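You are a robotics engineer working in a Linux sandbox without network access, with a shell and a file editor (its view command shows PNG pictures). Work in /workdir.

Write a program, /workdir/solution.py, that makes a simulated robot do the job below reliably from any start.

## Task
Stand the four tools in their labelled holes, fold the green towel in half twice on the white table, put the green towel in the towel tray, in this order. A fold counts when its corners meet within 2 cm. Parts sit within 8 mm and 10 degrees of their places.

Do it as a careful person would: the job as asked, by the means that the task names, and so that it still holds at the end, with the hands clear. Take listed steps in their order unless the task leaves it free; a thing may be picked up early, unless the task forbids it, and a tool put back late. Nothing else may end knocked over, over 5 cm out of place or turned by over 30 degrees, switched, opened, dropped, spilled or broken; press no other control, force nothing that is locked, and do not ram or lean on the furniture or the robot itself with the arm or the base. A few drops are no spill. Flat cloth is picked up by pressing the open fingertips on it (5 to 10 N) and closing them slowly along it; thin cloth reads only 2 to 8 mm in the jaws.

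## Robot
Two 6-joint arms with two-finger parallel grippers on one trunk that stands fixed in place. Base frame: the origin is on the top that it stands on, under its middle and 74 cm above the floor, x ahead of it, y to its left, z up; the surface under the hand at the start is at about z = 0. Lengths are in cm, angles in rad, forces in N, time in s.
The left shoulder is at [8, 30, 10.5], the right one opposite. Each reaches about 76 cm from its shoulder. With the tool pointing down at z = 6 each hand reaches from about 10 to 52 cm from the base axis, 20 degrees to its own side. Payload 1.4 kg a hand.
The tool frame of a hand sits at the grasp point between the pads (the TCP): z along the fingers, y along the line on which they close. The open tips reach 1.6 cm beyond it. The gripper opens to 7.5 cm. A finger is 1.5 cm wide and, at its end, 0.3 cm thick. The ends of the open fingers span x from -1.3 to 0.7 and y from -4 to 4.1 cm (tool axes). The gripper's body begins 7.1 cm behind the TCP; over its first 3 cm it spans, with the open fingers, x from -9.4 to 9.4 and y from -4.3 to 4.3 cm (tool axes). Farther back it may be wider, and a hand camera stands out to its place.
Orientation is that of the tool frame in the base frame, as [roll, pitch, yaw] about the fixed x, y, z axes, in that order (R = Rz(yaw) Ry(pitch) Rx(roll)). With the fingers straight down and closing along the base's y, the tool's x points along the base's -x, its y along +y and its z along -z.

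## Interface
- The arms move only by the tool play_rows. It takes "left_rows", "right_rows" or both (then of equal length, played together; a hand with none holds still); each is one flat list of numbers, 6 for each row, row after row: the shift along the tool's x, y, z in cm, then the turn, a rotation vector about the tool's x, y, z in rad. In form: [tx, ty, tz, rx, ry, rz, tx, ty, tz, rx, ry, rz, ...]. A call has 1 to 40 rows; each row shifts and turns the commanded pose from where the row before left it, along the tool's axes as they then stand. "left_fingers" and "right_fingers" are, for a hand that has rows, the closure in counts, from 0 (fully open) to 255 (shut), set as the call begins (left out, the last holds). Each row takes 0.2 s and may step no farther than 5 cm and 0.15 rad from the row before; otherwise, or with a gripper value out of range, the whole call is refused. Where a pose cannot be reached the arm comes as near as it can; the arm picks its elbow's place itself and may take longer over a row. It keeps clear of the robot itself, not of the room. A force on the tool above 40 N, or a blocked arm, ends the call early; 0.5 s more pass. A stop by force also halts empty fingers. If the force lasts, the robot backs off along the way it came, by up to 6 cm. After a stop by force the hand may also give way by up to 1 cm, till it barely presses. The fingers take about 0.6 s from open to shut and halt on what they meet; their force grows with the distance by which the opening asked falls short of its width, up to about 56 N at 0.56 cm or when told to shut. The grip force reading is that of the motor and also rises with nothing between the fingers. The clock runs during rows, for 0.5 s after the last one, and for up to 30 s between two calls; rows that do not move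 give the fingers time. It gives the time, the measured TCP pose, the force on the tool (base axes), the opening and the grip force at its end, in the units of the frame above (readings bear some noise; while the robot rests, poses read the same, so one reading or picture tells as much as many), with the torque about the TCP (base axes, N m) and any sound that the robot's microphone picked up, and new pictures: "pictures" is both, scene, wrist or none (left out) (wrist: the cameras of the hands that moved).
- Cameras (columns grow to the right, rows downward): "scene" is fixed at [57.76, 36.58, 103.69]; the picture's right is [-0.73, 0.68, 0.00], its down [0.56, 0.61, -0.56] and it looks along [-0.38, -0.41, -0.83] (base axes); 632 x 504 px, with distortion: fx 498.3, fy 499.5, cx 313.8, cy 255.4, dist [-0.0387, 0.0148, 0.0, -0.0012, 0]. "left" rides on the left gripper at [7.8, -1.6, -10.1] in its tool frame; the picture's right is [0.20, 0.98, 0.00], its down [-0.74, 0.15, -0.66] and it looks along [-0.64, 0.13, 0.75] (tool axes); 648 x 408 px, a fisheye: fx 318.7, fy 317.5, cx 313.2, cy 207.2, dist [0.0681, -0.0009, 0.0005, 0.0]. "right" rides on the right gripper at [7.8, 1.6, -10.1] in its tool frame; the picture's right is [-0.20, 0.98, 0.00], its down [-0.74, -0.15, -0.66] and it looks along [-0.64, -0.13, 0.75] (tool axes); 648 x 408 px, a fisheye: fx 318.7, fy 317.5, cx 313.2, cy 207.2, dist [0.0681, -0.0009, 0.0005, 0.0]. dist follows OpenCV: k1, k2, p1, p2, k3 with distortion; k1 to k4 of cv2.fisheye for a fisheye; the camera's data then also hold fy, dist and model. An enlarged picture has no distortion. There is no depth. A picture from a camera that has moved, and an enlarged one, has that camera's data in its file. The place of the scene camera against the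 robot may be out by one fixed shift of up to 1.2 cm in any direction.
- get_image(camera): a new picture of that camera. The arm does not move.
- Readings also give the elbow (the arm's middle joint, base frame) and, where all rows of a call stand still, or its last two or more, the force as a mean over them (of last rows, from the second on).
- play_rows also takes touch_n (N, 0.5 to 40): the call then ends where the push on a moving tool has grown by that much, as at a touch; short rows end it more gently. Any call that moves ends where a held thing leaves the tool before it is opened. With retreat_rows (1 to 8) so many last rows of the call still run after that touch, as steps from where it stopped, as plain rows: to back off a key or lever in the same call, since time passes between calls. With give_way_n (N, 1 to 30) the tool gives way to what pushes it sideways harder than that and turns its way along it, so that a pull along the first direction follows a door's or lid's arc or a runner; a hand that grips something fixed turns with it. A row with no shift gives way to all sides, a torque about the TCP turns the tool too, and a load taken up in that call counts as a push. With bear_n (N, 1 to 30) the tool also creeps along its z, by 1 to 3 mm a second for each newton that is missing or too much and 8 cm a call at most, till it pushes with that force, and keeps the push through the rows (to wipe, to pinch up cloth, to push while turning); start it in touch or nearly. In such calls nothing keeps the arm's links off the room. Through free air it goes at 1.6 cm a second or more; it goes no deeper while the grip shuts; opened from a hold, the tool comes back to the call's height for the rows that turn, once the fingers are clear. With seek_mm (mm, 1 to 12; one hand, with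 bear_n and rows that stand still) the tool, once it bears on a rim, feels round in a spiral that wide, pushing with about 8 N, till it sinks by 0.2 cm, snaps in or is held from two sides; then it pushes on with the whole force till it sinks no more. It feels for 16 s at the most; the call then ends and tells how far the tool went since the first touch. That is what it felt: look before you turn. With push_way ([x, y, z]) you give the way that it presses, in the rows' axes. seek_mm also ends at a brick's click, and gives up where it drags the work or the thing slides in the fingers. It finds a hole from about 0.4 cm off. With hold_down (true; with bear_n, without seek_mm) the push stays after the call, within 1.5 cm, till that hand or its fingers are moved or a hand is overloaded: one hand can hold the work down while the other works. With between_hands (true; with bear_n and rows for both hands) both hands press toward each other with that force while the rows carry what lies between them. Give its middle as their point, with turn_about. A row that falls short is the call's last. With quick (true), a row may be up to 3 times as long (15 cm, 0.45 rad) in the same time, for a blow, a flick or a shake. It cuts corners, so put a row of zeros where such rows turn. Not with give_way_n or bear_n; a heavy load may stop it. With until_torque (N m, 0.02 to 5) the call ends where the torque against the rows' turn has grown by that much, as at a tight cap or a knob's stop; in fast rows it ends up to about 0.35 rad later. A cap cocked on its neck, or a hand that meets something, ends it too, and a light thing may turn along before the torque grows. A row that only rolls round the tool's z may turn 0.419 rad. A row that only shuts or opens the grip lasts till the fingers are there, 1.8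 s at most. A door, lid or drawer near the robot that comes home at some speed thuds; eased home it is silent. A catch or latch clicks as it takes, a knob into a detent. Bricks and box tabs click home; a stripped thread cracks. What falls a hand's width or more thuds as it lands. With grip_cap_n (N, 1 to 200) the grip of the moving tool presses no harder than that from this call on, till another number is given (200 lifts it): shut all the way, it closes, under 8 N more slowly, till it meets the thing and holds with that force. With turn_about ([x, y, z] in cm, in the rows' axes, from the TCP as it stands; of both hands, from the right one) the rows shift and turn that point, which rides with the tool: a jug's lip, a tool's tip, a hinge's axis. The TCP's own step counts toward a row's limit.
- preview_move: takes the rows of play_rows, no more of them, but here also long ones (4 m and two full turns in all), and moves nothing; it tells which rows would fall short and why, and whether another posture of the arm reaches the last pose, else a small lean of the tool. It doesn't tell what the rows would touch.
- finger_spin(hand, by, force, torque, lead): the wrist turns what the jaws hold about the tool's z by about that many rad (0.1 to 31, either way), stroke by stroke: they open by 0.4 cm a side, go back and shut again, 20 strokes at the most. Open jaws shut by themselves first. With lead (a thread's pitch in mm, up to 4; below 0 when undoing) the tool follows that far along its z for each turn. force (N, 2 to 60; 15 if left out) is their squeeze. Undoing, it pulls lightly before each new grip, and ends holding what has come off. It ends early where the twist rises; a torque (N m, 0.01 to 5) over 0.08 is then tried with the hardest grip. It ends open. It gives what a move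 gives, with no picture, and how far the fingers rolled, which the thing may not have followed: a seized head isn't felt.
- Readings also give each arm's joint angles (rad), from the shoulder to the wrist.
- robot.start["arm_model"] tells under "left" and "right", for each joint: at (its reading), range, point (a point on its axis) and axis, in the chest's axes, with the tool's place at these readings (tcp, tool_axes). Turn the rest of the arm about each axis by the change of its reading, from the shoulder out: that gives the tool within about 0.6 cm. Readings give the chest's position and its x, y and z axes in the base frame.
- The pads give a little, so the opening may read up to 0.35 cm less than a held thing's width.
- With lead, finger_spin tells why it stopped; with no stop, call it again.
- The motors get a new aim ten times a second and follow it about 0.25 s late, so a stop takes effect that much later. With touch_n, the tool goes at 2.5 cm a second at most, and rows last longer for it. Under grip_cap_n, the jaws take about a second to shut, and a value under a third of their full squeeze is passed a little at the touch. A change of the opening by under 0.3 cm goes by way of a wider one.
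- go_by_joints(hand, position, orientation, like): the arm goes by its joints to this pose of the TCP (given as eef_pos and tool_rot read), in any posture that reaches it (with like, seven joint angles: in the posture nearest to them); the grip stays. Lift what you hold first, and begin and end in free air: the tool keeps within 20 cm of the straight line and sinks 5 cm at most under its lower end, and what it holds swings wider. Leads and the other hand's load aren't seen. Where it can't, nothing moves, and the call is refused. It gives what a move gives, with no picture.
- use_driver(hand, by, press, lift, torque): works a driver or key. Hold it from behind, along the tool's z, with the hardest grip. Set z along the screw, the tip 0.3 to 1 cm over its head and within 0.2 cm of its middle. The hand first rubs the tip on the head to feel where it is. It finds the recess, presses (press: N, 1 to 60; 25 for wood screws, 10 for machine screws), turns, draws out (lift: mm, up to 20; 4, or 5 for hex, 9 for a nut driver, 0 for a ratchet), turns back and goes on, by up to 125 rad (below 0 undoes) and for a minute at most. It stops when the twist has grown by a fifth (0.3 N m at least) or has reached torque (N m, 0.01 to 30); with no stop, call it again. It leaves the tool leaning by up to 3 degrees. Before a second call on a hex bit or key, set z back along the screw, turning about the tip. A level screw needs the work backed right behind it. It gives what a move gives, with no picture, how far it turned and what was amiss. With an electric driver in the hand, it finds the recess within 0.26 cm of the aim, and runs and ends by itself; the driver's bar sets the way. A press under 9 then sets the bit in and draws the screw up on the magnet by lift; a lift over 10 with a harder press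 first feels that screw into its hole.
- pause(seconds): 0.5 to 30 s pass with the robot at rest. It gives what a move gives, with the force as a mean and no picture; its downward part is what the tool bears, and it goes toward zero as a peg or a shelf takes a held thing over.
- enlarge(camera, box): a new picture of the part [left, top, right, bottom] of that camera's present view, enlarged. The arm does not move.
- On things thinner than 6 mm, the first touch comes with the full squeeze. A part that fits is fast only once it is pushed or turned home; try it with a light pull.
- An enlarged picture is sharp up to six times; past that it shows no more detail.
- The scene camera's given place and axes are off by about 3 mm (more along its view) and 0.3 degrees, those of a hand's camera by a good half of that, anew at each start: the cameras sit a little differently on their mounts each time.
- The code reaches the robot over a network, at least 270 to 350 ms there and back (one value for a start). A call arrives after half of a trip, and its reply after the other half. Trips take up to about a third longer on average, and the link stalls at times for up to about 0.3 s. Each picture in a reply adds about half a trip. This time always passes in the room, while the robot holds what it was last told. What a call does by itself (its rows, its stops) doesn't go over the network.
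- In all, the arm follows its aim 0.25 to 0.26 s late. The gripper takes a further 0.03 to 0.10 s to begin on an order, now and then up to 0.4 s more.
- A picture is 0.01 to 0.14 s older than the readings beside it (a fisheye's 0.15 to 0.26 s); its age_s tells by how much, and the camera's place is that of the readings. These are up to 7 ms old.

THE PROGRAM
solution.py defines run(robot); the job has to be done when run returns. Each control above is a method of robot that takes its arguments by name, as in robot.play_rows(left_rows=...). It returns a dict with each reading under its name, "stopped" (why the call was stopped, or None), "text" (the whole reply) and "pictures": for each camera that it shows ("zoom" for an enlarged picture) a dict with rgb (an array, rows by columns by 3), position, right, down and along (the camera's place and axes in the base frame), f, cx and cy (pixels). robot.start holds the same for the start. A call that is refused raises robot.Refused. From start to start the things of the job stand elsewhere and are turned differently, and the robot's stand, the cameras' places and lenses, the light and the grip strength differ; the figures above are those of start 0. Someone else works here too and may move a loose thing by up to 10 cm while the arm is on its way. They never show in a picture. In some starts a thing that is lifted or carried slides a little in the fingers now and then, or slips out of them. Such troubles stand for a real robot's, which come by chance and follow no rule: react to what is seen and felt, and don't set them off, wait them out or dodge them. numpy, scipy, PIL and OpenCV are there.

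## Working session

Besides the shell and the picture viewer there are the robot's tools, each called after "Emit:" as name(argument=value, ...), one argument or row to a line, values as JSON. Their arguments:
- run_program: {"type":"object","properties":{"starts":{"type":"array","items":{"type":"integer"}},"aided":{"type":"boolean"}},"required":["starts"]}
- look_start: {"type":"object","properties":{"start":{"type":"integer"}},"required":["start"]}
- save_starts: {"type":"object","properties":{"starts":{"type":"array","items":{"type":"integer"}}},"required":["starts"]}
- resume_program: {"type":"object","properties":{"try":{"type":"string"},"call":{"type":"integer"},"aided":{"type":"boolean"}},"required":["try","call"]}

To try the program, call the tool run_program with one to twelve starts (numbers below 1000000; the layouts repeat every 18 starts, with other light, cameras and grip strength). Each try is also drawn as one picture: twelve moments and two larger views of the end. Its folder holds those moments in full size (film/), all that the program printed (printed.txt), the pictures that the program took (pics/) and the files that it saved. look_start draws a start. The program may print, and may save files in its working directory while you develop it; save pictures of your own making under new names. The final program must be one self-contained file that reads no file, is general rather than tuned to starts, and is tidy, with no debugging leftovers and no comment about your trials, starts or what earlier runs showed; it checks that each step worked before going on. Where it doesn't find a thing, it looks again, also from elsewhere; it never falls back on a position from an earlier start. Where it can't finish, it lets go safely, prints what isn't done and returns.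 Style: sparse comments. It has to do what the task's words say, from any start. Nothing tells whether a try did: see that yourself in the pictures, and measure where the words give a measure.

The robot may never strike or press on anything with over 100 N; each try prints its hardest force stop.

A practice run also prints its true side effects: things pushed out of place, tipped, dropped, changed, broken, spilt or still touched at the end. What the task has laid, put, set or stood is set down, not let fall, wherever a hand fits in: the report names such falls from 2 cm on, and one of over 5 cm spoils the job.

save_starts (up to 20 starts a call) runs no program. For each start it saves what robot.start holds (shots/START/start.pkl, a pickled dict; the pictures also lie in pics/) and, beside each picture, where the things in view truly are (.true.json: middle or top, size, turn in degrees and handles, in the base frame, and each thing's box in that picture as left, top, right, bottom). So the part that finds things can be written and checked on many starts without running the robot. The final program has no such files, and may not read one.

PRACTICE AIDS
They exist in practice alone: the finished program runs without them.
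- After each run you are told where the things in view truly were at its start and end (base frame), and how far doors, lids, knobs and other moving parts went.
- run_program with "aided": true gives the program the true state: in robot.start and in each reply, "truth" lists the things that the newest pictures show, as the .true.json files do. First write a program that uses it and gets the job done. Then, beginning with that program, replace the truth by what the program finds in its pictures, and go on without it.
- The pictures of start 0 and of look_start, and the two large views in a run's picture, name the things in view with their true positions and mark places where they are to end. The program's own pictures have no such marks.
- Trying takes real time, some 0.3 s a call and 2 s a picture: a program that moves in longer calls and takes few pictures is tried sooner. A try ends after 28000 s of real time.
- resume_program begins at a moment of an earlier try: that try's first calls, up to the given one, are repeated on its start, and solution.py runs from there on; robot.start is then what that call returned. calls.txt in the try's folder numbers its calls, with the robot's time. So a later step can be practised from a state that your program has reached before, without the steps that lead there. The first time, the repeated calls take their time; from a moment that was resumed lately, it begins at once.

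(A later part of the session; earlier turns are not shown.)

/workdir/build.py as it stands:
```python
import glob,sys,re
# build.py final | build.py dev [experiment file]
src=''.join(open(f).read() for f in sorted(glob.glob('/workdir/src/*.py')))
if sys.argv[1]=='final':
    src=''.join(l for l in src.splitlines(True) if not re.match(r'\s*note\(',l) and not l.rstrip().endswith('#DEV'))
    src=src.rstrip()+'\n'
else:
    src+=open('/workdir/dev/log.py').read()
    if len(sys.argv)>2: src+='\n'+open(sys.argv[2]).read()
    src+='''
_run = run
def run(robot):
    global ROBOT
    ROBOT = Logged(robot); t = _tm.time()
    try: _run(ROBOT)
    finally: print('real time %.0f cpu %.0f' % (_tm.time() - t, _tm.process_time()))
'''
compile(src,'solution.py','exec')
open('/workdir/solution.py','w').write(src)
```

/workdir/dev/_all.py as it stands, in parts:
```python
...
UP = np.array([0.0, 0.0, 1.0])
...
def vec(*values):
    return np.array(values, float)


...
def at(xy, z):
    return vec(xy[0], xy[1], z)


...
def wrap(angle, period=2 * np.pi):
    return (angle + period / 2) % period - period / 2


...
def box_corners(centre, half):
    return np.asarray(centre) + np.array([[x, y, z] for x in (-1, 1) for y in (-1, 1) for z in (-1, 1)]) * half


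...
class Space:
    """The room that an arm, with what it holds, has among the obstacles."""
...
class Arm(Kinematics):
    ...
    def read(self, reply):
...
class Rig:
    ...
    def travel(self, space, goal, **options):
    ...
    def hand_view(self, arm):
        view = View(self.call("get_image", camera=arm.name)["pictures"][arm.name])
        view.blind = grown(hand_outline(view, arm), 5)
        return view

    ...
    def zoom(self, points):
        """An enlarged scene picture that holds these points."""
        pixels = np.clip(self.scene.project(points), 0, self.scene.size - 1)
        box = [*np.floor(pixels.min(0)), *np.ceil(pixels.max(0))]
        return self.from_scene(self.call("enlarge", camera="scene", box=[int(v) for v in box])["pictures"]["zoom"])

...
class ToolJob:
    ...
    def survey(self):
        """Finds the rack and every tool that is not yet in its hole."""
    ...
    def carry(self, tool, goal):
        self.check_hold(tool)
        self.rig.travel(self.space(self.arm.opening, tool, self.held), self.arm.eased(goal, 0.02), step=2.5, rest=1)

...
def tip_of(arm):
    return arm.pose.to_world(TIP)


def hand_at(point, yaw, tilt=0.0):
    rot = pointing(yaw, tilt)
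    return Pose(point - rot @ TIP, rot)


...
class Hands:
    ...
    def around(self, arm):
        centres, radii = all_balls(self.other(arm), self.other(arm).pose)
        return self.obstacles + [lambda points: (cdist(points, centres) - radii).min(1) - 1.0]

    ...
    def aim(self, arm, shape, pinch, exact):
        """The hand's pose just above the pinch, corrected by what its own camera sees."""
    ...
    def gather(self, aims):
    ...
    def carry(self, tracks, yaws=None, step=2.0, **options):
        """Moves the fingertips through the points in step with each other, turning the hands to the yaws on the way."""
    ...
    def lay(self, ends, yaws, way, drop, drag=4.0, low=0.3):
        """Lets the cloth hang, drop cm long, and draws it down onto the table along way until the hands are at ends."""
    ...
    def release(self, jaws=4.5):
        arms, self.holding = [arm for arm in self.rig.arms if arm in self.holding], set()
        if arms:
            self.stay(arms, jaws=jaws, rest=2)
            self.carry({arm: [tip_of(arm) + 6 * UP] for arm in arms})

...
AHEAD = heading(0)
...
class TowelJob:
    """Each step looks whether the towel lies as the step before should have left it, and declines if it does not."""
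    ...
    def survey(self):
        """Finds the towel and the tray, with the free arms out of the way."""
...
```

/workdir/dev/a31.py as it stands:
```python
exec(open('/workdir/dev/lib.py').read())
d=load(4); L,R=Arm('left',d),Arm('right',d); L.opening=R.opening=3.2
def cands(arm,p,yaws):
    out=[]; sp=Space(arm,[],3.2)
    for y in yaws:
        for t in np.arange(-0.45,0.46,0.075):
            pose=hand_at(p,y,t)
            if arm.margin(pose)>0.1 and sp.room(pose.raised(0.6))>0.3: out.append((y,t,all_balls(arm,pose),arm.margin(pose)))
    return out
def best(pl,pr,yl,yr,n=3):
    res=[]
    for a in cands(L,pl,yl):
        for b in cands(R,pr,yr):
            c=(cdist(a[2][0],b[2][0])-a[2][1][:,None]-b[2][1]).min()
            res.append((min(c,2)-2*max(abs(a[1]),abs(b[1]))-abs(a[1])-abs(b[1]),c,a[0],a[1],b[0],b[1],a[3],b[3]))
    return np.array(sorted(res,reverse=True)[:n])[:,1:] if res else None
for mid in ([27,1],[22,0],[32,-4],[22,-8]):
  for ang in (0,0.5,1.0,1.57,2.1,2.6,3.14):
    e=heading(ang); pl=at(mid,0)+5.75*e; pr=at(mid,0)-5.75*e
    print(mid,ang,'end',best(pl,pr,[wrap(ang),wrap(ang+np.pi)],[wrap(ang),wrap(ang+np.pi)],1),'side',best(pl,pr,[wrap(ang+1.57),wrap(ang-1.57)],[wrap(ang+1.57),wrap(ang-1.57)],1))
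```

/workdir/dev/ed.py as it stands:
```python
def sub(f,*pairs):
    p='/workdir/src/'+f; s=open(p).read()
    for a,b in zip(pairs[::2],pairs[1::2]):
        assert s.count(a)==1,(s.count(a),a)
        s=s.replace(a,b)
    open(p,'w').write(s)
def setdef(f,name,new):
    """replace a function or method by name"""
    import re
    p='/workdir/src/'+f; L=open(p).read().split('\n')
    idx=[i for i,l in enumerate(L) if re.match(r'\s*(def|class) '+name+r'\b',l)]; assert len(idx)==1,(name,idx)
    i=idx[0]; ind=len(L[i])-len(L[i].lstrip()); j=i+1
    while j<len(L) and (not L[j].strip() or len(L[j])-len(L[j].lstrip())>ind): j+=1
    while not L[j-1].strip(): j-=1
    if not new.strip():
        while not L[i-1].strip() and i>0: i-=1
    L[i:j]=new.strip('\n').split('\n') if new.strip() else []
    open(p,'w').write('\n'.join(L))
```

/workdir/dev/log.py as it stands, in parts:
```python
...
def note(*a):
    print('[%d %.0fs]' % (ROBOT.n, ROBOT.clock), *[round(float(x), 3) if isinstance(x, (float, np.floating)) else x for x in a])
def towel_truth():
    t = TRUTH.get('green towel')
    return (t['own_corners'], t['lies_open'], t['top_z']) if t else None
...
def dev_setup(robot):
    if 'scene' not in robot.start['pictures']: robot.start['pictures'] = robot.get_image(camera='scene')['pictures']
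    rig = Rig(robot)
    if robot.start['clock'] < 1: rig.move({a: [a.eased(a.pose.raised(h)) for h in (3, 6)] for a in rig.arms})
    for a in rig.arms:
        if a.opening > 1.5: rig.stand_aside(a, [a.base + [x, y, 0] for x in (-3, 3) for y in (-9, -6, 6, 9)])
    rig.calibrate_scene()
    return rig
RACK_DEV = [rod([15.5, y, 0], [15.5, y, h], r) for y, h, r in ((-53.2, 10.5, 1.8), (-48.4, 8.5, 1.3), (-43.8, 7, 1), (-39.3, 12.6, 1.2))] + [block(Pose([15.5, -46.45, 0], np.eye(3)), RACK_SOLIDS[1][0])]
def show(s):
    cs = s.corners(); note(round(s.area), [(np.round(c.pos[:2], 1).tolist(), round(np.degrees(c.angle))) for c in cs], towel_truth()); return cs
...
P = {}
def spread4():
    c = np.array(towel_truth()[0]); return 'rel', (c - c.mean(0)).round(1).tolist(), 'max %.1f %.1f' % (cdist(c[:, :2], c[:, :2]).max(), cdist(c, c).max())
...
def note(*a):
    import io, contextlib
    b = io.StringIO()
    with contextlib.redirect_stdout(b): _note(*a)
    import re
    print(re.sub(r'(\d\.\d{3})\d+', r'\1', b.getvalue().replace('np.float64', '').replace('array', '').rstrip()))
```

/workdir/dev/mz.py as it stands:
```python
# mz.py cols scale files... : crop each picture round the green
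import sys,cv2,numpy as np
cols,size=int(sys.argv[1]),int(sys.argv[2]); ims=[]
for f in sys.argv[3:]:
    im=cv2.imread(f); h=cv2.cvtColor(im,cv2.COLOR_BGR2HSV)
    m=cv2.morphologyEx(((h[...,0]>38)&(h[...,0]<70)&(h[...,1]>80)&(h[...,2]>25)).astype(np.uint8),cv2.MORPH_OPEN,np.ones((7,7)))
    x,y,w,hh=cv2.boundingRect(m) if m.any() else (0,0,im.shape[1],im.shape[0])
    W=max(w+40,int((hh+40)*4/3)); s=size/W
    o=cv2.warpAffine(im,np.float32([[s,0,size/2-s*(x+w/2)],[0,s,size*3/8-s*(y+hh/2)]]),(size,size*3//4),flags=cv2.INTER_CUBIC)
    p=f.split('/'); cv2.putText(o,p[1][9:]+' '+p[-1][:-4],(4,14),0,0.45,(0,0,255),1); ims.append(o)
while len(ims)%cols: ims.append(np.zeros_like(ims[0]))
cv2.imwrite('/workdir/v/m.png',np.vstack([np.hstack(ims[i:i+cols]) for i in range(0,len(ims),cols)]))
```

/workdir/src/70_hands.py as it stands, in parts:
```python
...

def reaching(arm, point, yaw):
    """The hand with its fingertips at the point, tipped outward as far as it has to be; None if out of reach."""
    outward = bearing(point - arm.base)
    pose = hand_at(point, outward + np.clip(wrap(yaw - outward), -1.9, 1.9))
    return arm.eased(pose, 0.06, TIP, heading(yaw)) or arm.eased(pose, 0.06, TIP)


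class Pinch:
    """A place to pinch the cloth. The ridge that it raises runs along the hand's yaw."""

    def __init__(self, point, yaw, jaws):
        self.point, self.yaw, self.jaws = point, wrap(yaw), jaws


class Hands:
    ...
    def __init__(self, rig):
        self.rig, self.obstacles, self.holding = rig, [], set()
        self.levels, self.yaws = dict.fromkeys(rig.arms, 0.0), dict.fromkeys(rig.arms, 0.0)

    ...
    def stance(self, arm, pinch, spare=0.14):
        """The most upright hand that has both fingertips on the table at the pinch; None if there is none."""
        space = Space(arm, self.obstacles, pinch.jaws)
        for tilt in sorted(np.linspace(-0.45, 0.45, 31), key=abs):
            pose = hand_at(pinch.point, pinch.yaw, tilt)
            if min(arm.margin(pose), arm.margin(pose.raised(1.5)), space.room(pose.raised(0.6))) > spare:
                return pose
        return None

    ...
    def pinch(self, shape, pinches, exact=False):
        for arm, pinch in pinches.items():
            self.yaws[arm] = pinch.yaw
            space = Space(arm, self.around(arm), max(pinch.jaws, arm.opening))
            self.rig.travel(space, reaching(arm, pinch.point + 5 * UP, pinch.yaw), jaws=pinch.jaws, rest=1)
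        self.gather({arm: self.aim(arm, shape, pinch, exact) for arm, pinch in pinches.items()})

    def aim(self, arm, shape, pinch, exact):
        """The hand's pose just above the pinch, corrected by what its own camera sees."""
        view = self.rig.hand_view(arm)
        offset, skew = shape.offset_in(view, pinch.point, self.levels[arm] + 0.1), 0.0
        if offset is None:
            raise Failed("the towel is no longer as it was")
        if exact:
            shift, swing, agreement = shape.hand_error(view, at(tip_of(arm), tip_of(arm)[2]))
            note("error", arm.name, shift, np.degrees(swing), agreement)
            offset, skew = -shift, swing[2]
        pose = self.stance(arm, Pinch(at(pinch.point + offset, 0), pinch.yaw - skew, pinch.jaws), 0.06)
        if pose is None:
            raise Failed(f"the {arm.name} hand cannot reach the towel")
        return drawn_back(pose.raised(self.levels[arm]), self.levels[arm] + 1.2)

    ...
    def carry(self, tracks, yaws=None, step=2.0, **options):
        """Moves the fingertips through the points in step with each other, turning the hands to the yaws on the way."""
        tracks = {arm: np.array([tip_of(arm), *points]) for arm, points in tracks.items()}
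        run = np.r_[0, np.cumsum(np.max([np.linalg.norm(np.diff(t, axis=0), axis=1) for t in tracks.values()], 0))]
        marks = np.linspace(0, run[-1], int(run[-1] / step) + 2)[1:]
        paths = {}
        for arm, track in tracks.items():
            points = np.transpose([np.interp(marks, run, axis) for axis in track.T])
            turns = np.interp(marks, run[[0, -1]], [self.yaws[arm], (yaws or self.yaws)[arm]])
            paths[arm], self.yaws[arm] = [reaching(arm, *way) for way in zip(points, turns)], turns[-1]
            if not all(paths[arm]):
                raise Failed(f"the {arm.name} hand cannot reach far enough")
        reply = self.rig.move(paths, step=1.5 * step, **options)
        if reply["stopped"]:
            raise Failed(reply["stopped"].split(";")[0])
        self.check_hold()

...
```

```bash
cd /workdir; python3 - <<'EOF'
exec(open('dev/ed.py').read())
sub('70_hands.py',
'def reaching(arm, point, yaw):','def reaching(arm, point, yaw, tilt=0.0):',
'-1.9, 1.9))\n','-1.9, 1.9), tilt)\n',
'''    def __init__(self, point, yaw, jaws):
        self.point, self.yaw, self.jaws = point, wrap(yaw), jaws''','''    def __init__(self, point, yaw, jaws, tilt=0.0):
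        self.point, self.yaw, self.jaws, self.tilt = point, wrap(yaw), jaws, tilt''',
'self.levels, self.yaws = dict.fromkeys(rig.arms, 0.0), dict.fromkeys(rig.arms, 0.0)','self.levels, self.yaws, self.tilts = (dict.fromkeys(rig.arms, 0.0) for _ in range(3))',
'sorted(np.linspace(-0.45, 0.45, 31), key=abs)','sorted(np.linspace(-0.45, 0.45, 31), key=lambda tilt: abs(tilt - pinch.tilt))',
'self.yaws[arm] = pinch.yaw\n','self.yaws[arm], self.tilts[arm] = pinch.yaw, pinch.tilt\n',
'reaching(arm, pinch.point + 5 * UP, pinch.yaw)','reaching(arm, pinch.point + 5 * UP, pinch.yaw, pinch.tilt)',
'pinch.yaw - skew, pinch.jaws), 0.06)','pinch.yaw - skew, pinch.jaws, pinch.tilt), 0.06)',
'[reaching(arm, *way) for way','[reaching(arm, *way, self.tilts[arm]) for way')
EOF
cat > dev/e22.py <<'EOF'
P.update(cap=12)
def C(): return np.array(towel_truth()[0])
def run(robot):
    rig = dev_setup(robot); L, R = rig.arms
    job = TowelJob(rig, RACK_DEV); H = job.hands
    s = job.survey()
    def pic(): rig.zoom(box_corners([28, -10, 6], [12, 18, 8]))
    H.pinch(s, {R: Pinch(vec(21.4, 1.2, 0), 0.03, 3.2, 0.27), L: Pinch(vec(32.8, 1.5, 0), -3.11, 3.6, 0.1)})
    rig.hand_view(R); note(C())
EOF
cat > dev/a32.py <<'EOF'
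exec(open('/workdir/dev/a31.py').read().split('for mid in')[0])
for y in (1.3,-8,-17):
  for pl,pr in ((vec(32.8,y,0),vec(21.4,y,0)),(vec(21.4,y,0),vec(32.8,y,0))):
    print(y,pl[0],'end',best(pl,pr,[0,-3.14],[0,3.14],2),'\n diag',best(pl,pr,[0.6,-2.54] if pl[0]>30 else [-0.6,2.54],[0.6,-2.54] if pr[0]>30 else [-0.6,2.54],1), 'side',best(pl,pr,[-1.57,1.57],[-1.57,1.57],1))
EOF
python3 dev/a32.py
```

```text
1.3 32.8 end [[ 1.4   0.    0.3   3.14 -0.45  0.75  0.37]
 [ 1.13  0.    0.23  3.14 -0.45  0.67  0.37]] 
 diag [[ 2.28  0.6  -0.3   2.54 -0.3   0.39  0.49]] side [[ 0.66 -1.57  0.15  1.57  0.23  0.6   0.79]]
1.3 21.4 end [[ 1.4  -3.14 -0.45  0.    0.3   0.36  0.7 ]
 [ 1.13 -3.14 -0.45  0.    0.23  0.36  0.62]] 
 diag [[-0.22 -0.6   0.45  0.6   0.45  0.84  1.05]] side [[ 0.77 -1.57  0.15  1.57  0.3   0.73  0.74]]
-8 32.8 end [[ 1.4   0.    0.3   3.14 -0.45  0.46  0.32]
 [ 1.13  0.    0.23  3.14 -0.45  0.37  0.32]] 
 diag [[ 2.28  0.6  -0.3   2.54 -0.3   0.23  0.64]] side [[ 0.48 -1.57  0.38  1.57  0.08  0.63  0.71]]
-8 21.4 end [[ 2.08 -3.14 -0.45  0.   -0.38  0.39  0.12]
 [ 1.4  -3.14 -0.45  0.    0.3   0.39  0.84]] 
 diag [[ 0.03 -0.6   0.45  0.6  -0.22  0.97  0.21]] side [[ 0.93 -1.57  0.3   1.57  0.15  0.81  0.67]]
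-17 32.8 end [[-2.31 -3.14 -0.38  3.14 -0.38  0.14  0.14]
 [-3.04 -3.14 -0.3   3.14 -0.38  0.11  0.14]] 
 diag None side [[ 2.08 -1.57  0.45 -1.57 -0.38  0.19  0.35]]
-17 21.4 end [[-0.11  0.    0.3   0.   -0.22  0.1   0.36]
 [-1.24 -3.14  0.    0.    0.    0.15  0.6 ]] 
 diag [[-0.67 -0.6   0.3   0.6  -0.15  0.27  0.42]] side [[ 2.13 -1.57  0.38 -1.57 -0.3   0.48  0.36]]
```

```bash
cd /workdir; cat > dev/e22.py <<'EOF'
P.update(cap=12)
VAR = 'end'
def C(): return np.array(towel_truth()[0])[2:].round(1).tolist()
def run(robot):
    rig = dev_setup(robot); L, R = rig.arms
    job = TowelJob(rig, RACK_DEV); H = job.hands
    s = job.survey()
    def pic(): rig.zoom(box_corners([28, -5, 4], [10, 10, 5]))
    pins = {'end': {L: Pinch(vec(21.4, 1.0, 0), -3.11, 3.2, -0.45), R: Pinch(vec(32.8, 1.7, 0), 0.03, 4.2, 0.3)},
            'diag': {L: Pinch(vec(33.0, 1.3, 0), 0.6, 3.6, -0.3), R: Pinch(vec(21.2, 1.0, 0), 2.54, 3.6, -0.3)},
            'side': {L: Pinch(vec(20.9, 1.0, 0), -1.57, 3.2, 0.2), R: Pinch(vec(33.3, 1.0, 0), 1.57, 3.2, 0.33)}}[VAR]
    mid = np.mean([p.point for p in pins.values()], 0)
    for a, p in pins.items():
        H.yaws[a], H.tilts[a] = p.yaw, p.tilt
        rig.travel(Space(a, H.around(a), 7.5), reaching(a, p.point + 6 * UP + [0, 9 if a is L else -9, 0], p.yaw, p.tilt), jaws=p.jaws)
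    H.carry({a: [p.point + 5 * UP] for a, p in pins.items()}, rest=1)
    H.gather({a: H.aim(a, s, p, False) for a, p in pins.items()})
    rig.hand_view(R); rig.hand_view(L); pic(); note(C())
    t = {a: at(tip_of(a), 0) for a in pins}
    def go(way, **k): H.carry({a: [t[a] + w for w in way] for a in pins}, **k)
    go([(0, 0, 6), (0, 0, 12)], rest=2); pic(); note(L.opening, R.opening, C())
    go([(0, -4, 10), (0.3, -8, 6), (0.5, -10.5, 3)], rest=1); rig.hand_view(R); note(C())
    go([(0.6, -11, 1.5), (0.6, -11, 0.8)], step=0.6, rest=1); rig.hand_view(R); pic(); note(tip_of(R), C())
    H.release(3.2); rig.hand_view(R)
    H.carry({a: [tip_of(a) + [0, 9 if a is L else -9, 3]] for a in pins})
    job.survey(); pic(); note(C())
EOF
python3 build.py dev dev/e22.py
```

```text
(no output)
```

Emit:
resume_program(
  try="032_start4",
  call=306,
  aided=true,
)

```text
start 4: the program crashed; ended at 708 s after 10 calls; force stops 0; side effects: none; picture: runs/039_start4/film.png
truly, at the start (base frame, cm): plate cleaner bottle middle [26.1, -28.1, 5.8], turned 116.0 degrees; bed glue tube middle [33.8, -38.1, 4.6], turned 105.0 degrees; nozzle needle tube middle [26.3, -47.2, 3.7], turned 93.0 degrees; nozzle brush middle [32.8, -53.0, 1.0], turned -110.0 degrees; green towel middle [26.6, -9.2, 1.6], its own corners [[21.3, -13.7, 0.1], [30.3, -19.5, 1.0], [28.5, 3.7, 0.1], [23.9, 1.1, 0.1]], 24% lying open; white table top [15.5, -14.0, 0.0], turned -90.0 degrees; tray top [30.0, 16.4, 0.4], turned 87.0 degrees; red motor plug middle [35.3, 43.8, 0.6], turned -180.0 degrees; towel tray middle [30.0, 16.4, 1.3], turned 87.0 degrees; blue motor plug middle [40.0, 48.8, 0.6], turned -180.0 degrees; green motor plug middle [25.9, 44.8, 0.6],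 turned -180.0 degrees; yellow motor plug middle [30.6, 49.8, 0.6], turned -180.0 degrees
truly, at the end (base frame, cm): plate cleaner bottle middle [15.6, -53.2, 6.2], turned 45.0 degrees; bed glue tube middle [15.5, -48.3, 5.0], turned 55.0 degrees; nozzle needle tube middle [15.6, -43.8, 4.1], turned 63.0 degrees; nozzle brush middle [15.4, -39.3, 6.9], turned -17.0 degrees; green towel middle [29.0, -17.2, 0.3], its own corners [[36.9, -36.9, 0.1], [36.2, -36.0, 0.1], [33.7, 3.2, 0.1], [34.5, 2.0, 0.7]], 50% lying open; white table top [15.5, -14.0, 0.0], turned -90.0 degrees; tray top [30.0, 16.4, 0.4], turned 87.0 degrees; towel tray middle [30.0, 16.4, 1.3], turned 87.0 degrees; red motor plug middle [35.3, 43.8, 0.6], turned -180.0 degrees; green motor plug middle [25.9, 44.8, 0.6], turned -180.0 degrees
[3 692s] scene shift [ 0.32 -0.03  0.32] [True, True]
[4 692s] tray [29.9 16.   0. ] 177.617 0.732
[9 707s] match [0.9 0.4] 0.914
[10 707s] match [0.2 0.7] 0.926
real time 24 cpu 2
Traceback (most recent call last):
  File "solution.py", line 1839, in run
    try: _run(ROBOT)
         ~~~~^^^^^^^
  File "solution.py", line 1824, in run
    H.gather({a: H.aim(a, s, p, False) for a, p in pins.items()})
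                 ~~~~~^^^^^^^^^^^^^^^^
  File "solution.py", line 1413, in aim
    raise Failed(f"the {arm.name} hand cannot reach the towel")
<run_path>.Failed: the right hand cannot reach the towel
```

```bash
cd /workdir; sed -i 's/    s = job.survey()$/    s = job.survey(); H.obstacles = RACK_DEV/; s/0.03, 4.2, 0.3/0.03, 3.9, 0.3/' dev/e22.py; python3 build.py dev dev/e22.py
```

```text
(no output)
```

Emit:
resume_program(
  try="032_start4",
  call=306,
  aided=true,
)

```text
start 4: the program ran to its end; ended at 751 s after 39 calls; force stops 0; side effects: none; picture: runs/040_start4/film.png
truly, at the start (base frame, cm): plate cleaner bottle middle [26.1, -28.1, 5.8], turned 116.0 degrees; bed glue tube middle [33.8, -38.1, 4.6], turned 105.0 degrees; nozzle needle tube middle [26.3, -47.2, 3.7], turned 93.0 degrees; nozzle brush middle [32.8, -53.0, 1.0], turned -110.0 degrees; green towel middle [26.6, -9.2, 1.6], its own corners [[21.3, -13.7, 0.1], [30.3, -19.5, 1.0], [28.5, 3.7, 0.1], [23.9, 1.1, 0.1]], 24% lying open; white table top [15.5, -14.0, 0.0], turned -90.0 degrees; tray top [30.0, 16.4, 0.4], turned 87.0 degrees; red motor plug middle [35.3, 43.8, 0.6], turned -180.0 degrees; towel tray middle [30.0, 16.4, 1.3], turned 87.0 degrees; blue motor plug middle [40.0, 48.8, 0.6], turned -180.0 degrees; green motor plug middle [25.9, 44.8, 0.6], turned -180.0 degrees; yellow motor plug middle [30.6, 49.8, 0.6], turned -180.0 degrees
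truly, at the end (base frame, cm): plate cleaner bottle middle [15.6, -53.2, 6.2], turned 45.0 degrees; bed glue tube middle [15.5, -48.3, 5.0], turned 55.0 degrees; nozzle needle tube middle [15.6, -43.8, 4.1], turned 63.0 degrees; nozzle brush middle [15.4, -39.3, 6.9], turned -17.0 degrees; green towel middle [29.3, -14.8, 0.6], its own corners [[36.2, -31.8, 0.1], [35.7, -30.8, 0.1], [35.1, -10.2, 0.9], [36.4, -12.6, 0.3]], 38% lying open; white table top [15.5, -14.0, 0.0], turned -90.0 degrees; tray top [30.0, 16.4, 0.4], turned 87.0 degrees; towel tray middle [30.0, 16.4, 1.3], turned 87.0 degrees
[3 692s] scene shift [ 0.32 -0.03  0.32] [True, True]
[4 692s] tray [29.9 16.   0. ] 177.617 0.732
[9 707s] match [0.8 0.4] 0.917
[10 707s] match [0.2 0.7] 0.925
[19 725s] shut [('left', 0.31, ([ 1.85, -0.4 ,  0.5 ])), ('right', 1.15, ([ 0.24, -0.56,  0.58]))]
[20 726s] gripped [0.22, 0.29]
[24 728s] [[33.4, 1.9, 1.8], [35.5, 1.8, 2.5]]
[26 732s] 0.22 0.26 [[33.3, 2.1, 12.7], [35.5, 2.0, 13.3]]
[28 735s] [[33.4, -8.2, 3.4], [35.6, -8.3, 4.0]]
[31 738s] [33.92 -8.59  1.21] [[34.0, -9.0, 1.9], [36.2, -9.1, 2.4]]
[37 748s] tray [29.9 16.   0. ] 177.617 0.733
[39 748s] [[35.1, -10.2, 0.9], [36.4, -12.6, 0.3]]
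real time 141 cpu 5
```

```bash
cd /workdir; ls runs/040_start4/pics/*.png; cat m.py
```

```text
runs/040_start4/pics/356_zoom.png
runs/040_start4/pics/357_scene.png
runs/040_start4/pics/359_scene.png
runs/040_start4/pics/360_scene.png
runs/040_start4/pics/361_zoom.png
runs/040_start4/pics/365_left.png
runs/040_start4/pics/366_right.png
runs/040_start4/pics/378_right.png
runs/040_start4/pics/379_left.png
runs/040_start4/pics/380_zoom.png
runs/040_start4/pics/383_zoom.png
runs/040_start4/pics/385_right.png
runs/040_start4/pics/387_right.png
runs/040_start4/pics/388_zoom.png
runs/040_start4/pics/391_right.png
runs/040_start4/pics/394_scene.png
runs/040_start4/pics/395_zoom.png
runs/040_start4/pics/396_zoom.png
import sys,cv2,numpy as np
# usage: m.py out cols scale files...
out,cols,sc=sys.argv[1],int(sys.argv[2]),float(sys.argv[3])
ims=[]
for f in sys.argv[4:]:
    im=cv2.imread(f)
    if im is None: continue
    im=cv2.resize(im,None,fx=sc,fy=sc,interpolation=cv2.INTER_AREA if sc<1 else cv2.INTER_CUBIC)
    p=f.split('/')
    cv2.putText(im,(p[1][4:]+' ' if p[0]=='runs' else '')+p[-1][:-4],(4,14),0,0.45,(0,0,255),1)
    ims.append(im)
h=max(i.shape[0] for i in ims); w=max(i.shape[1] for i in ims)
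ims=[cv2.copyMakeBorder(i,0,h-i.shape[0],0,w-i.shape[1],0) for i in ims]
while len(ims)%cols: ims.append(np.zeros_like(ims[0]))
cv2.imwrite(out,np.vstack([np.hstack(ims[i:i+cols]) for i in range(0,len(ims),cols)]))
```

```bash
cd /workdir; p=runs/040_start4/pics; python3 dev/mz.py 3 480 $p/378_right.png $p/379_left.png $p/380_zoom.png $p/383_zoom.png $p/385_right.png $p/387_right.png $p/388_zoom.png $p/391_right.png $p/396_zoom.png
```

```text
(no output)
```

View /workdir/v/m.png

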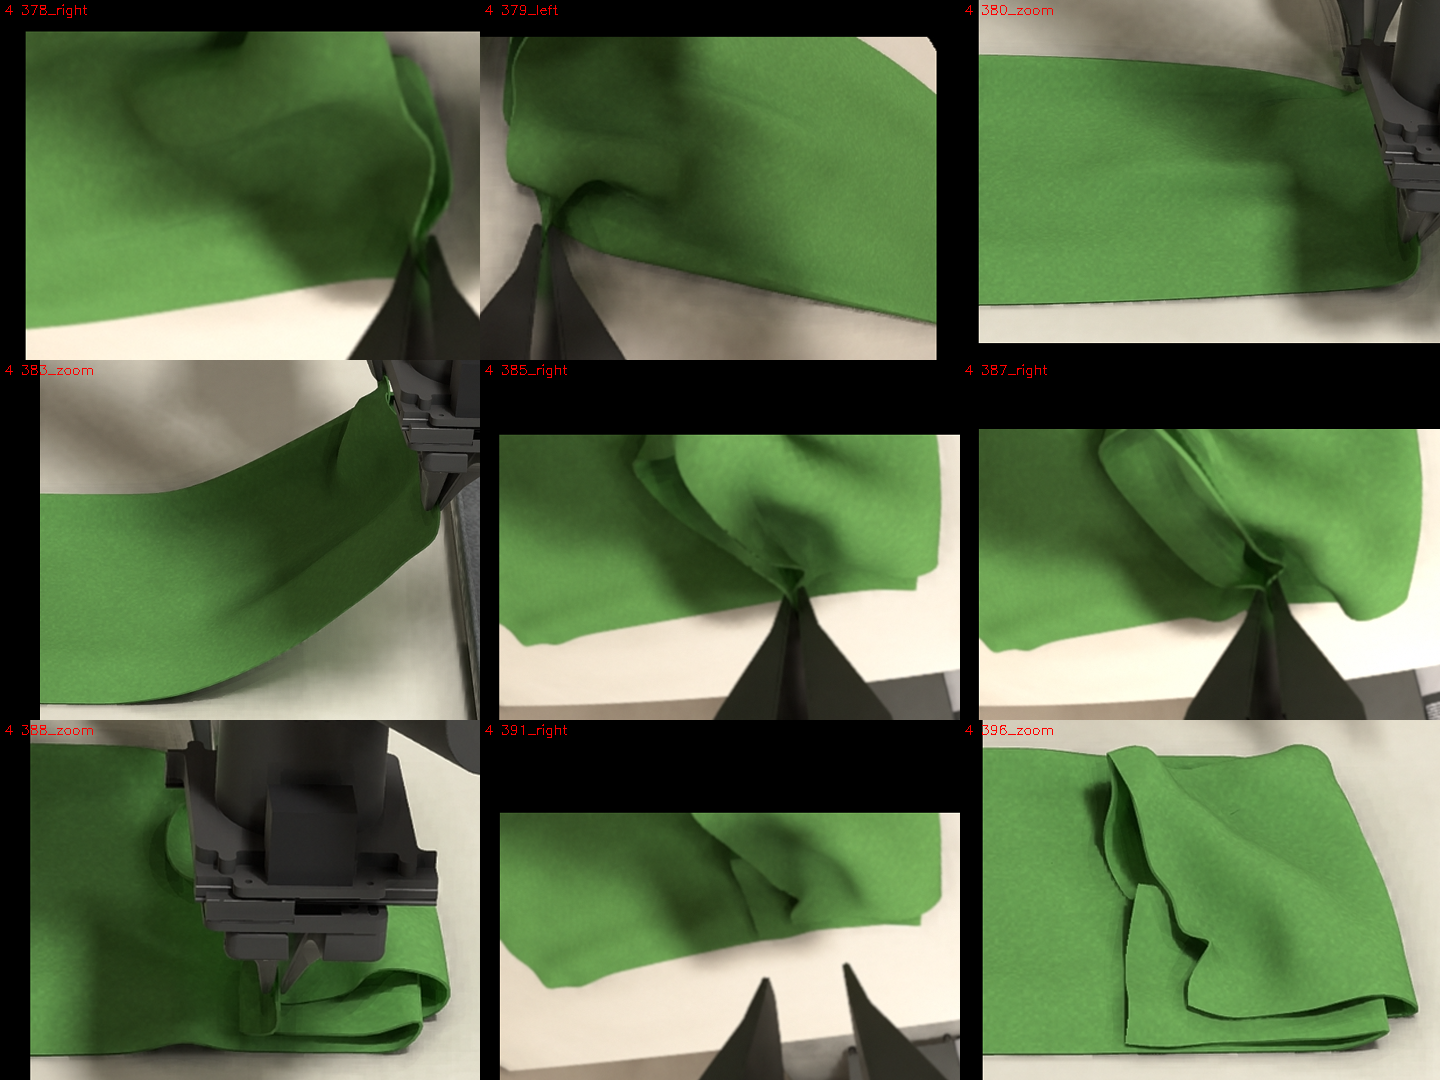

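```bash
cd /workdir; sed -i "s/^VAR = 'end'/VAR = 'side'/; s/    t = {a: at(tip_of(a), 0) for a in pins}/    t = {a: at(tip_of(a), 0) + 0.3 * unit(p.point - mid) for a, p in pins.items()}/" dev/e22.py; python3 build.py dev dev/e22.py
```

```text
(no output)
```

Emit:
resume_program(
  try="032_start4",
  call=306,
  aided=true,
)

```text
start 4: the program ran to its end; ended at 751 s after 40 calls; force stops 0; side effects: none; picture: runs/041_start4/film.png
truly, at the start (base frame, cm): plate cleaner bottle middle [26.1, -28.1, 5.8], turned 116.0 degrees; bed glue tube middle [33.8, -38.1, 4.6], turned 105.0 degrees; nozzle needle tube middle [26.3, -47.2, 3.7], turned 93.0 degrees; nozzle brush middle [32.8, -53.0, 1.0], turned -110.0 degrees; green towel middle [26.6, -9.2, 1.6], its own corners [[21.3, -13.7, 0.1], [30.3, -19.5, 1.0], [28.5, 3.7, 0.1], [23.9, 1.1, 0.1]], 24% lying open; white table top [15.5, -14.0, 0.0], turned -90.0 degrees; tray top [30.0, 16.4, 0.4], turned 87.0 degrees; red motor plug middle [35.3, 43.8, 0.6], turned -180.0 degrees; towel tray middle [30.0, 16.4, 1.3], turned 87.0 degrees; blue motor plug middle [40.0, 48.8, 0.6], turned -180.0 degrees; green motor plug middle [25.9, 44.8, 0.6], turned -180.0 degrees; yellow motor plug middle [30.6, 49.8, 0.6], turned -180.0 degrees
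truly, at the end (base frame, cm): plate cleaner bottle middle [15.6, -53.2, 6.2], turned 45.0 degrees; bed glue tube middle [15.5, -48.3, 5.0], turned 55.0 degrees; nozzle needle tube middle [15.6, -43.8, 4.1], turned 63.0 degrees; nozzle brush middle [15.4, -39.3, 6.9], turned -17.0 degrees; green towel middle [28.5, -18.2, 0.6], its own corners [[37.0, -36.0, 0.1], [36.4, -35.1, 0.1], [28.3, -0.1, 0.3], [34.2, -8.6, 3.0]], 41% lying open; white table top [15.5, -14.0, 0.0], turned -90.0 degrees; tray top [30.0, 16.4, 0.4], turned 87.0 degrees; towel tray middle [30.0, 16.4, 1.3], turned 87.0 degrees
[3 692s] scene shift [ 0.32 -0.03  0.32] [True, True]
[4 692s] tray [29.9 16.   0. ] 177.617 0.732
[9 705s] match [ 0.7 -0.1] 0.881
[10 705s] match [0.2 1.7] 0.927
[20 723s] shut [('left', 1.14, ([ 0.82, -0.24,  0.28])), ('right', 1.67, ([-0.44,  0.29,  0.62]))]
[21 724s] gripped [1.14, 1.67]
[25 726s] [[33.8, 3.6, 0.1], [33.6, 1.4, 2.4]]
   ! 26 None ['left hand out of reach, approached as far as the arm can: row 3 (row 3: the arm would meet the other arm; short by 1.1 cm and 0.0 rad)']
[27 729s] 1.09 0.21 [[32.6, 4.3, 0.3], [33.4, 1.4, 6.8]]
   ! 28 None ['left hand out of reach, approached as far as the arm can: row 2 (row 2: the arm would meet the other arm; short by 1.1 cm and 0.0 rad)']
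[29 731s] [[30.8, 4.1, 0.2], [33.4, -0.2, 9.5]]
[32 737s] [34.18 -8.62  1.07] [[28.7, -1.5, 0.3], [34.1, -9.7, 2.3]]
[38 748s] tray [29.9 16.   0. ] 177.044 0.732
[40 748s] [[28.3, -0.1, 0.3], [34.2, -8.6, 3.0]]
real time 151 cpu 5
```

```bash
cd /workdir; d=$(ls -d runs/* | tail -1); python3 dev/mz.py 3 480 $(ls $d/pics/*.png | sort -V | grep -v scene | tail -10 | sed 9d)
```

```text
(no output)
```

View /workdir/v/m.png

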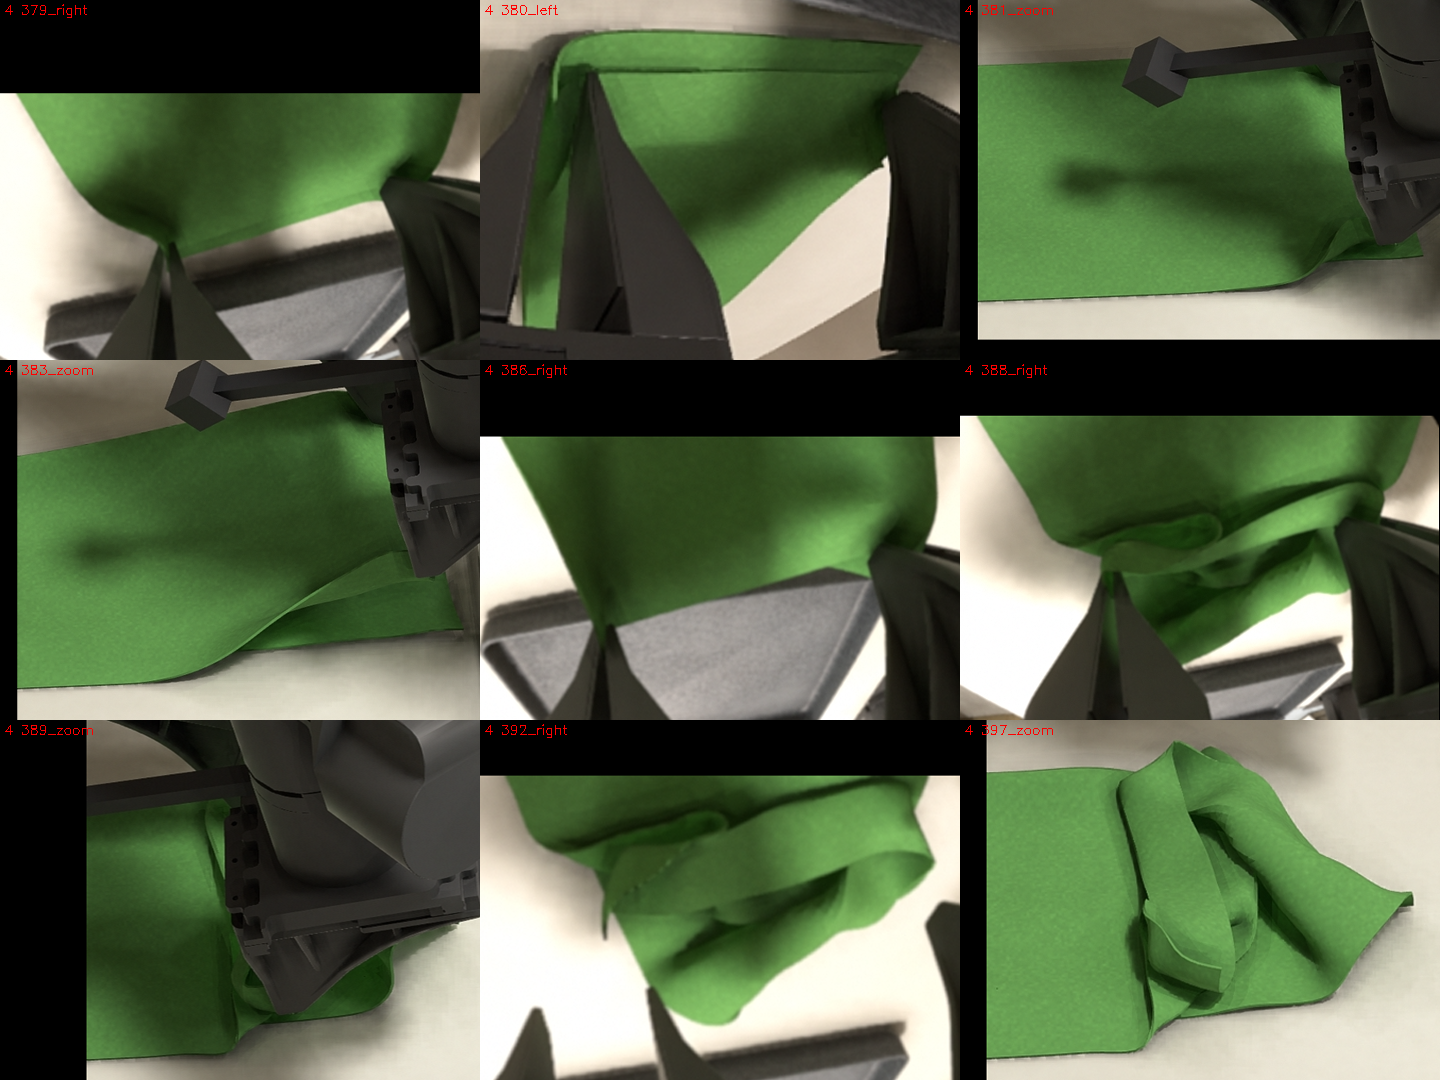

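```bash
cd /workdir
cat dev/e21.py; cat runs/037_start4/printed.txt | cut -c1-260; cat runs/035_start4/printed.txt | cut -c1-260 | tail -22
```

```text
def rel():
    c = np.array(towel_truth()[0]); return 'y', c[:, 1], 'R', (c[0] - c[1]), 'L', (c[3] - c[2])
def run(robot):
    rig = dev_setup(robot); R = rig.right
    job = TowelJob(rig, RACK_DEV); H = job.hands
    F = 18
    p = Pinch(vec(30.0, -17.2, 0), 0.13, 7.4); H.yaws[R] = p.yaw
    rig.travel(Space(R, RACK_DEV), reaching(R, p.point + 5 * UP, p.yaw), jaws=7.4)
    aim = hand_at(p.point + 1.2 * UP, p.yaw); rig.go(R, aim, step=1.2)
    br = R.braced(aim, F)
    rig.move({R: [aim] * 2 + [aim.toward(drawn_back(br, 1.2), part) for part in np.linspace(0, 1, 8)]}, rest=4, bear_n=F)
    globals()['PINCH_PRESS_N'] = F
    H.level_fingers([R]); note('start', R.force, *rel())
    for w in (6.4, 5.4, 4.4, 3.4, 2.4, 1.4, 0):
        H.stay([R], rest=0, bear_n=F, jaws=w, grip_cap_n=20); note('close', R.force[2], R.opening, tip_of(R), *rel())
        if w in (5.4, 3.4, 1.4, 0): rig.hand_view(R)
    H.stay([R], jaws=0, grip_cap_n=7)
    rig.go(R, Pose(R.pose.pos + aim.pos - br.pos + UP, aim.rot @ br.rot.T @ R.pose.rot), step=1.2); note('unload', *rel())
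    for z in (8, 21):
        H.carry({R: [at(tip_of(R), z)]}, rest=3); note(z, R.opening, *rel()); rig.zoom(box_corners([29, -17, z / 2], [9, 18 - z / 2, z / 2 + 3]))
[3 692s] scene shift [ 0.32 -0.03  0.32] [True, True]
[8 704s] start [ 2.26 -0.44 18.66] y [-36.9 -36.    3.2   2. ] R [ 0.7 -0.9  0. ] L [ 0.8 -1.2  0.6]
[9 706s] close 19.3 6.45 [ 29.71 -17.08   0.05] y [-36.5 -35.6   2.8   1.5] R [ 0.6 -0.9  0. ] L [ 0.7 -1.3  0.6]
   ! 10 stopped in row 1 (right hand): the held thing left the tool; the commanded pose is now the measured one ['stopped in row 1 (right hand): the held thing left the tool; the commanded pose is now the measured one']
[10 708s] close 0.5 5.36 [ 29.51 -17.1    0.29] y [-35.8 -34.9   2.1   0.8] R [ 0.6 -0.9  0. ] L [ 0.7 -1.3  0.6]
[12 711s] close 14.4 4.35 [ 29.58 -16.98   0.09] y [-35.2 -34.3   1.6   0.4] R [ 0.6 -0.9  0. ] L [ 0.7 -1.2  0.6]
[13 713s] close 17.7 3.35 [ 29.57 -17.03   0.05] y [-34.6 -33.7   0.9  -0.4] R [ 0.6 -0.9  0. ] L [ 0.7 -1.3  0.5]
[15 715s] close 18.7 2.47 [ 29.57 -17.08   0.07] y [-34.2 -33.3   0.7  -0.7] R [ 0.6 -0.9  0. ] L [ 0.7 -1.4  0.5]
[16 717s] close 18.5 1.5 [ 29.55 -17.16   0.04] y [-33.4 -33.    0.6  -1. ] R [ 0.6 -0.4  0. ] L [ 0.8 -1.6  0.5]
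[18 719s] close 18.3 0.29 [ 29.44 -17.02   0.06] y [-32.9 -32.6   0.6  -1.2] R [ 0.6 -0.3  0. ] L [ 0.8 -1.8  0.2]
[21 723s] unload y [-33.  -32.7   1.3  -0.4] R [ 0.7 -0.3  0. ] L [ 0.9 -1.7  0.4]
[22 725s] 8 0.35 y [-28.6 -28.4  -1.   -3. ] R [ 0.9 -0.2  0. ] L [ 1.2 -2.   0.3]
[24 728s] 21 0.35 y [-18.4 -17.9 -15.7 -12.6] R [ 1.2 -0.5  0.2] L [-0.8  3.1  2.6]
real time 113 cpu 1
[3 692s] scene shift [ 0.32 -0.03  0.32] [True, True]
[4 692s] tray [29.9 16.   0. ] 177.617 0.732
[7 699s] match [0. 0.] 1.0
[7 699s] error right [-0.83  0.28 -0.54] [-2.34 -6.82 -4.  ] 0.805
[12 708s]   share right 1.005 0.664 9.32
[13 709s]   share right -0.79 1.867 9.53
[14 711s]   share right -0.241 1.695 8.74
[15 717s] shut [('right', 0.32, ([-0.13, -0.27,  0.11]))]
[16 718s] gripped [0.32]
[18 721s] 5 0.35 [[37.1, -32.3, 0.1], [36.5, -31.9, 0.1], [34.1, 0.3, 0.5], [35.5, -2.6, 0.3]]
[20 724s] 10 0.35 [[37.3, -27.8, 0.1], [36.6, -27.4, 0.1], [34.8, -3.3, 0.5], [36.0, -6.4, 0.2]]
[22 727s] 15 0.35 [[37.2, -21.1, 0.1], [35.9, -20.1, 0.1], [35.3, -9.3, 0.6], [36.1, -12.3, 0.2]]
[24 729s] 21 0.35 [[37.1, -21.0, 5.3], [36.8, -19.2, 5.3], [36.4, -15.1, 1.7], [37.3, -15.5, 5.5]]
[26 732s] 21.1 0.35 [[37.4, -20.7, 5.6], [37.0, -18.9, 5.6], [36.8, -14.8, 2.1], [37.7, -15.3, 5.9]]
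[28 734s] hanging [(0.35, ([ 29.07, -17.46,  17.7 ]))] ([[36.1, -22.1, 1.9], [34.9, -21.6, 1.9], [35.0, -15.2, 0.5], [35.3, -17.1, 1.8]], 0.08, 21.2)
[35 748s] tray [30. 16.  0.] 178.19 0.628
[36 748s] rel [[0.4, -0.9, 0.5], [-0.9, -0.7, 0.2], [-0.7, 0.3, -0.3], [1.0, 1.2, -0.4]] max 2.7 2.8
real time 96 cpu 4
```

```bash
cd /workdir; cat > dev/e23.py <<'EOF'
P.update(cap=12)
def C(): return np.array(towel_truth()[0])
def Cs(): return C().round(1).tolist()
def fold2(rig, H, F=14, yp=-16.4, xp=30.5):
    R = rig.right; globals()['PINCH_PRESS_N'] = F
    p = Pinch(vec(xp, yp, 0), 0.13, 7.4); H.yaws[R] = p.yaw
    rig.travel(Space(R, RACK_DEV), reaching(R, p.point + 5 * UP, p.yaw), jaws=7.4)
    H.gather({R: hand_at(p.point + 1.2 * UP, p.yaw)}); note(Cs())
    H.carry({R: [tip_of(R) + 21 * UP]}, step=3)
    H.lay({R: vec(37, -7, 0)}, {R: np.pi / 2}, AHEAD, 19, low=1.0); note(Cs())
    H.release(2.0); note('laid', Cs(), *spread4())
    globals()['PINCH_PRESS_N'] = 8
def run(robot):
    rig = dev_setup(robot); L, R = rig.arms
    job = TowelJob(rig, RACK_DEV); H = job.hands; H.obstacles = RACK_DEV
    fold2(rig, H)
    s = job.survey(); show(s)
    rig.zoom(box_corners(C().mean(0), [4, 4, 1]))
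    sx = np.percentile(s.rim[:, 0], 88)
    p = Pinch(vec(sx - 1.7, s.middle[1], 0), -np.pi / 2, 5.0)
    H.pinch(s, {L: p}); rig.hand_view(L); note('spine', Cs(), *spread4())
    H.carry({L: [tip_of(L) + [-3, 0, 8], at(s.middle, 22)]}, step=3, rest=2); note('hang', L.opening, Cs())
    rig.zoom(box_corners(at(s.middle, 12), [6, 9, 12]))
    H.lay({L: vec(37, -6, 0)}, None, AHEAD, 18, drag=2, low=1.0); note(Cs())
    H.release(3.0); s = job.survey(); note('laid', Cs(), *spread4())
EOF
python3 build.py dev dev/e23.py
```

```text
(no output)
```

Emit:
resume_program(
  try="032_start4",
  call=306,
  aided=true,
)

```text
start 4: the program crashed; ended at 748 s after 26 calls; force stops 0; side effects: none; picture: runs/042_start4/film.png
truly, at the start (base frame, cm): plate cleaner bottle middle [26.1, -28.1, 5.8], turned 116.0 degrees; bed glue tube middle [33.8, -38.1, 4.6], turned 105.0 degrees; nozzle needle tube middle [26.3, -47.2, 3.7], turned 93.0 degrees; nozzle brush middle [32.8, -53.0, 1.0], turned -110.0 degrees; green towel middle [26.6, -9.2, 1.6], its own corners [[21.3, -13.7, 0.1], [30.3, -19.5, 1.0], [28.5, 3.7, 0.1], [23.9, 1.1, 0.1]], 24% lying open; white table top [15.5, -14.0, 0.0], turned -90.0 degrees; tray top [30.0, 16.4, 0.4], turned 87.0 degrees; red motor plug middle [35.3, 43.8, 0.6], turned -180.0 degrees; towel tray middle [30.0, 16.4, 1.3], turned 87.0 degrees; blue motor plug middle [40.0, 48.8, 0.6], turned -180.0 degrees; green motor plug middle [25.9, 44.8, 0.6], turned -180.0 degrees; yellow motor plug middle [30.6, 49.8, 0.6], turned -180.0 degrees
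truly, at the end (base frame, cm): plate cleaner bottle middle [15.6, -53.2, 6.2], turned 45.0 degrees; bed glue tube middle [15.5, -48.3, 5.0], turned 55.0 degrees; nozzle needle tube middle [15.6, -43.8, 4.1], turned 63.0 degrees; nozzle brush middle [15.4, -39.3, 6.9], turned -17.0 degrees; green towel middle [26.0, -8.4, 1.3], its own corners [[21.4, 1.7, 1.1], [27.9, -20.0, 0.1], [19.6, -3.0, 0.1], [22.0, 0.0, 1.4]], 29% lying open; white table top [15.5, -14.0, 0.0], turned -90.0 degrees; tray top [30.0, 16.4, 0.4], turned 87.0 degrees; towel tray middle [30.0, 16.4, 1.3], turned 87.0 degrees
[3 692s] scene shift [ 0.32 -0.03  0.32] [True, True]
[12 714s] shut [('right', 1.88, ([-0.06,  0.24,  0.08]))]
[13 715s] gripped [1.4]
[14 717s] [[37.6, -34.2, 0.1], [37.0, -33.5, 0.1], [34.7, 1.0, 0.1], [35.4, -0.4, 0.7]]
[16 725s] hanging [(1.3, ([14.12, -7.05, 21.18]))] ([[14.2, 0.8, 3.8], [27.0, -20.1, 0.1], [18.8, -3.2, 0.6], [13.5, -1.8, 4.9]], 0.13, 23.2)
[18 731s] [[21.4, 1.6, 1.1], [27.9, -20.0, 0.1], [19.6, -3.0, 0.1], [22.1, -0.1, 1.4]]
[20 735s] laid [[21.4, 1.7, 1.1], [27.9, -20.0, 0.1], [19.6, -3.0, 0.1], [22.0, 0.0, 1.4]] rel [[-1.3, 7.0, 0.4], [5.2, -14.7, -0.6], [-3.1, 2.3, -0.6], [-0.7, 5.3, 0.7]] max 22.7 22.7
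[22 739s] tray [29.9 16.   0. ] 177.617 0.731
[23 739s] 360 [([17.6, -16.5], 112), ([27.6, -20.3], 66), ([40.4, -2.9], 89), ([20.9, 1.6], 91), ([13.5, -3.1], 100)] ([[21.4, 1.7, 1.1], [27.9, -20.0, 0.1], [19.6, -3.0, 0.1], [22.0, 0.0, 1.4]], 0.29, 5.0)
[26 747s] match [ 0.3 -2.5] 0.917
real time 107 cpu 3
Traceback (most recent call last):
  File "solution.py", line 1838, in run
    try: _run(ROBOT)
         ~~~~^^^^^^^
  File "solution.py", line 1828, in run
    H.pinch(s, {L: p}); rig.hand_view(L); note('spine', Cs(), *spread4())
    ~~~~~~~^^^^^^^^^^^
  File "solution.py", line 1399, in pinch
    self.gather({arm: self.aim(arm, shape, pinch, exact) for arm, pinch in pinches.items()})
                      ~~~~~~~~^^^^^^^^^^^^^^^^^^^^^^^^^^
  File "solution.py", line 1406, in aim
    raise Failed("the towel is no longer as it was")
<run_path>.Failed: the towel is no longer as it was
```

```bash
cd /workdir; d=$(ls -d runs/* | tail -1); python3 dev/mz.py 3 480 $(ls $d/pics/*.png | sort -V | grep -v scene | tail -6)
```

```text
(no output)
```

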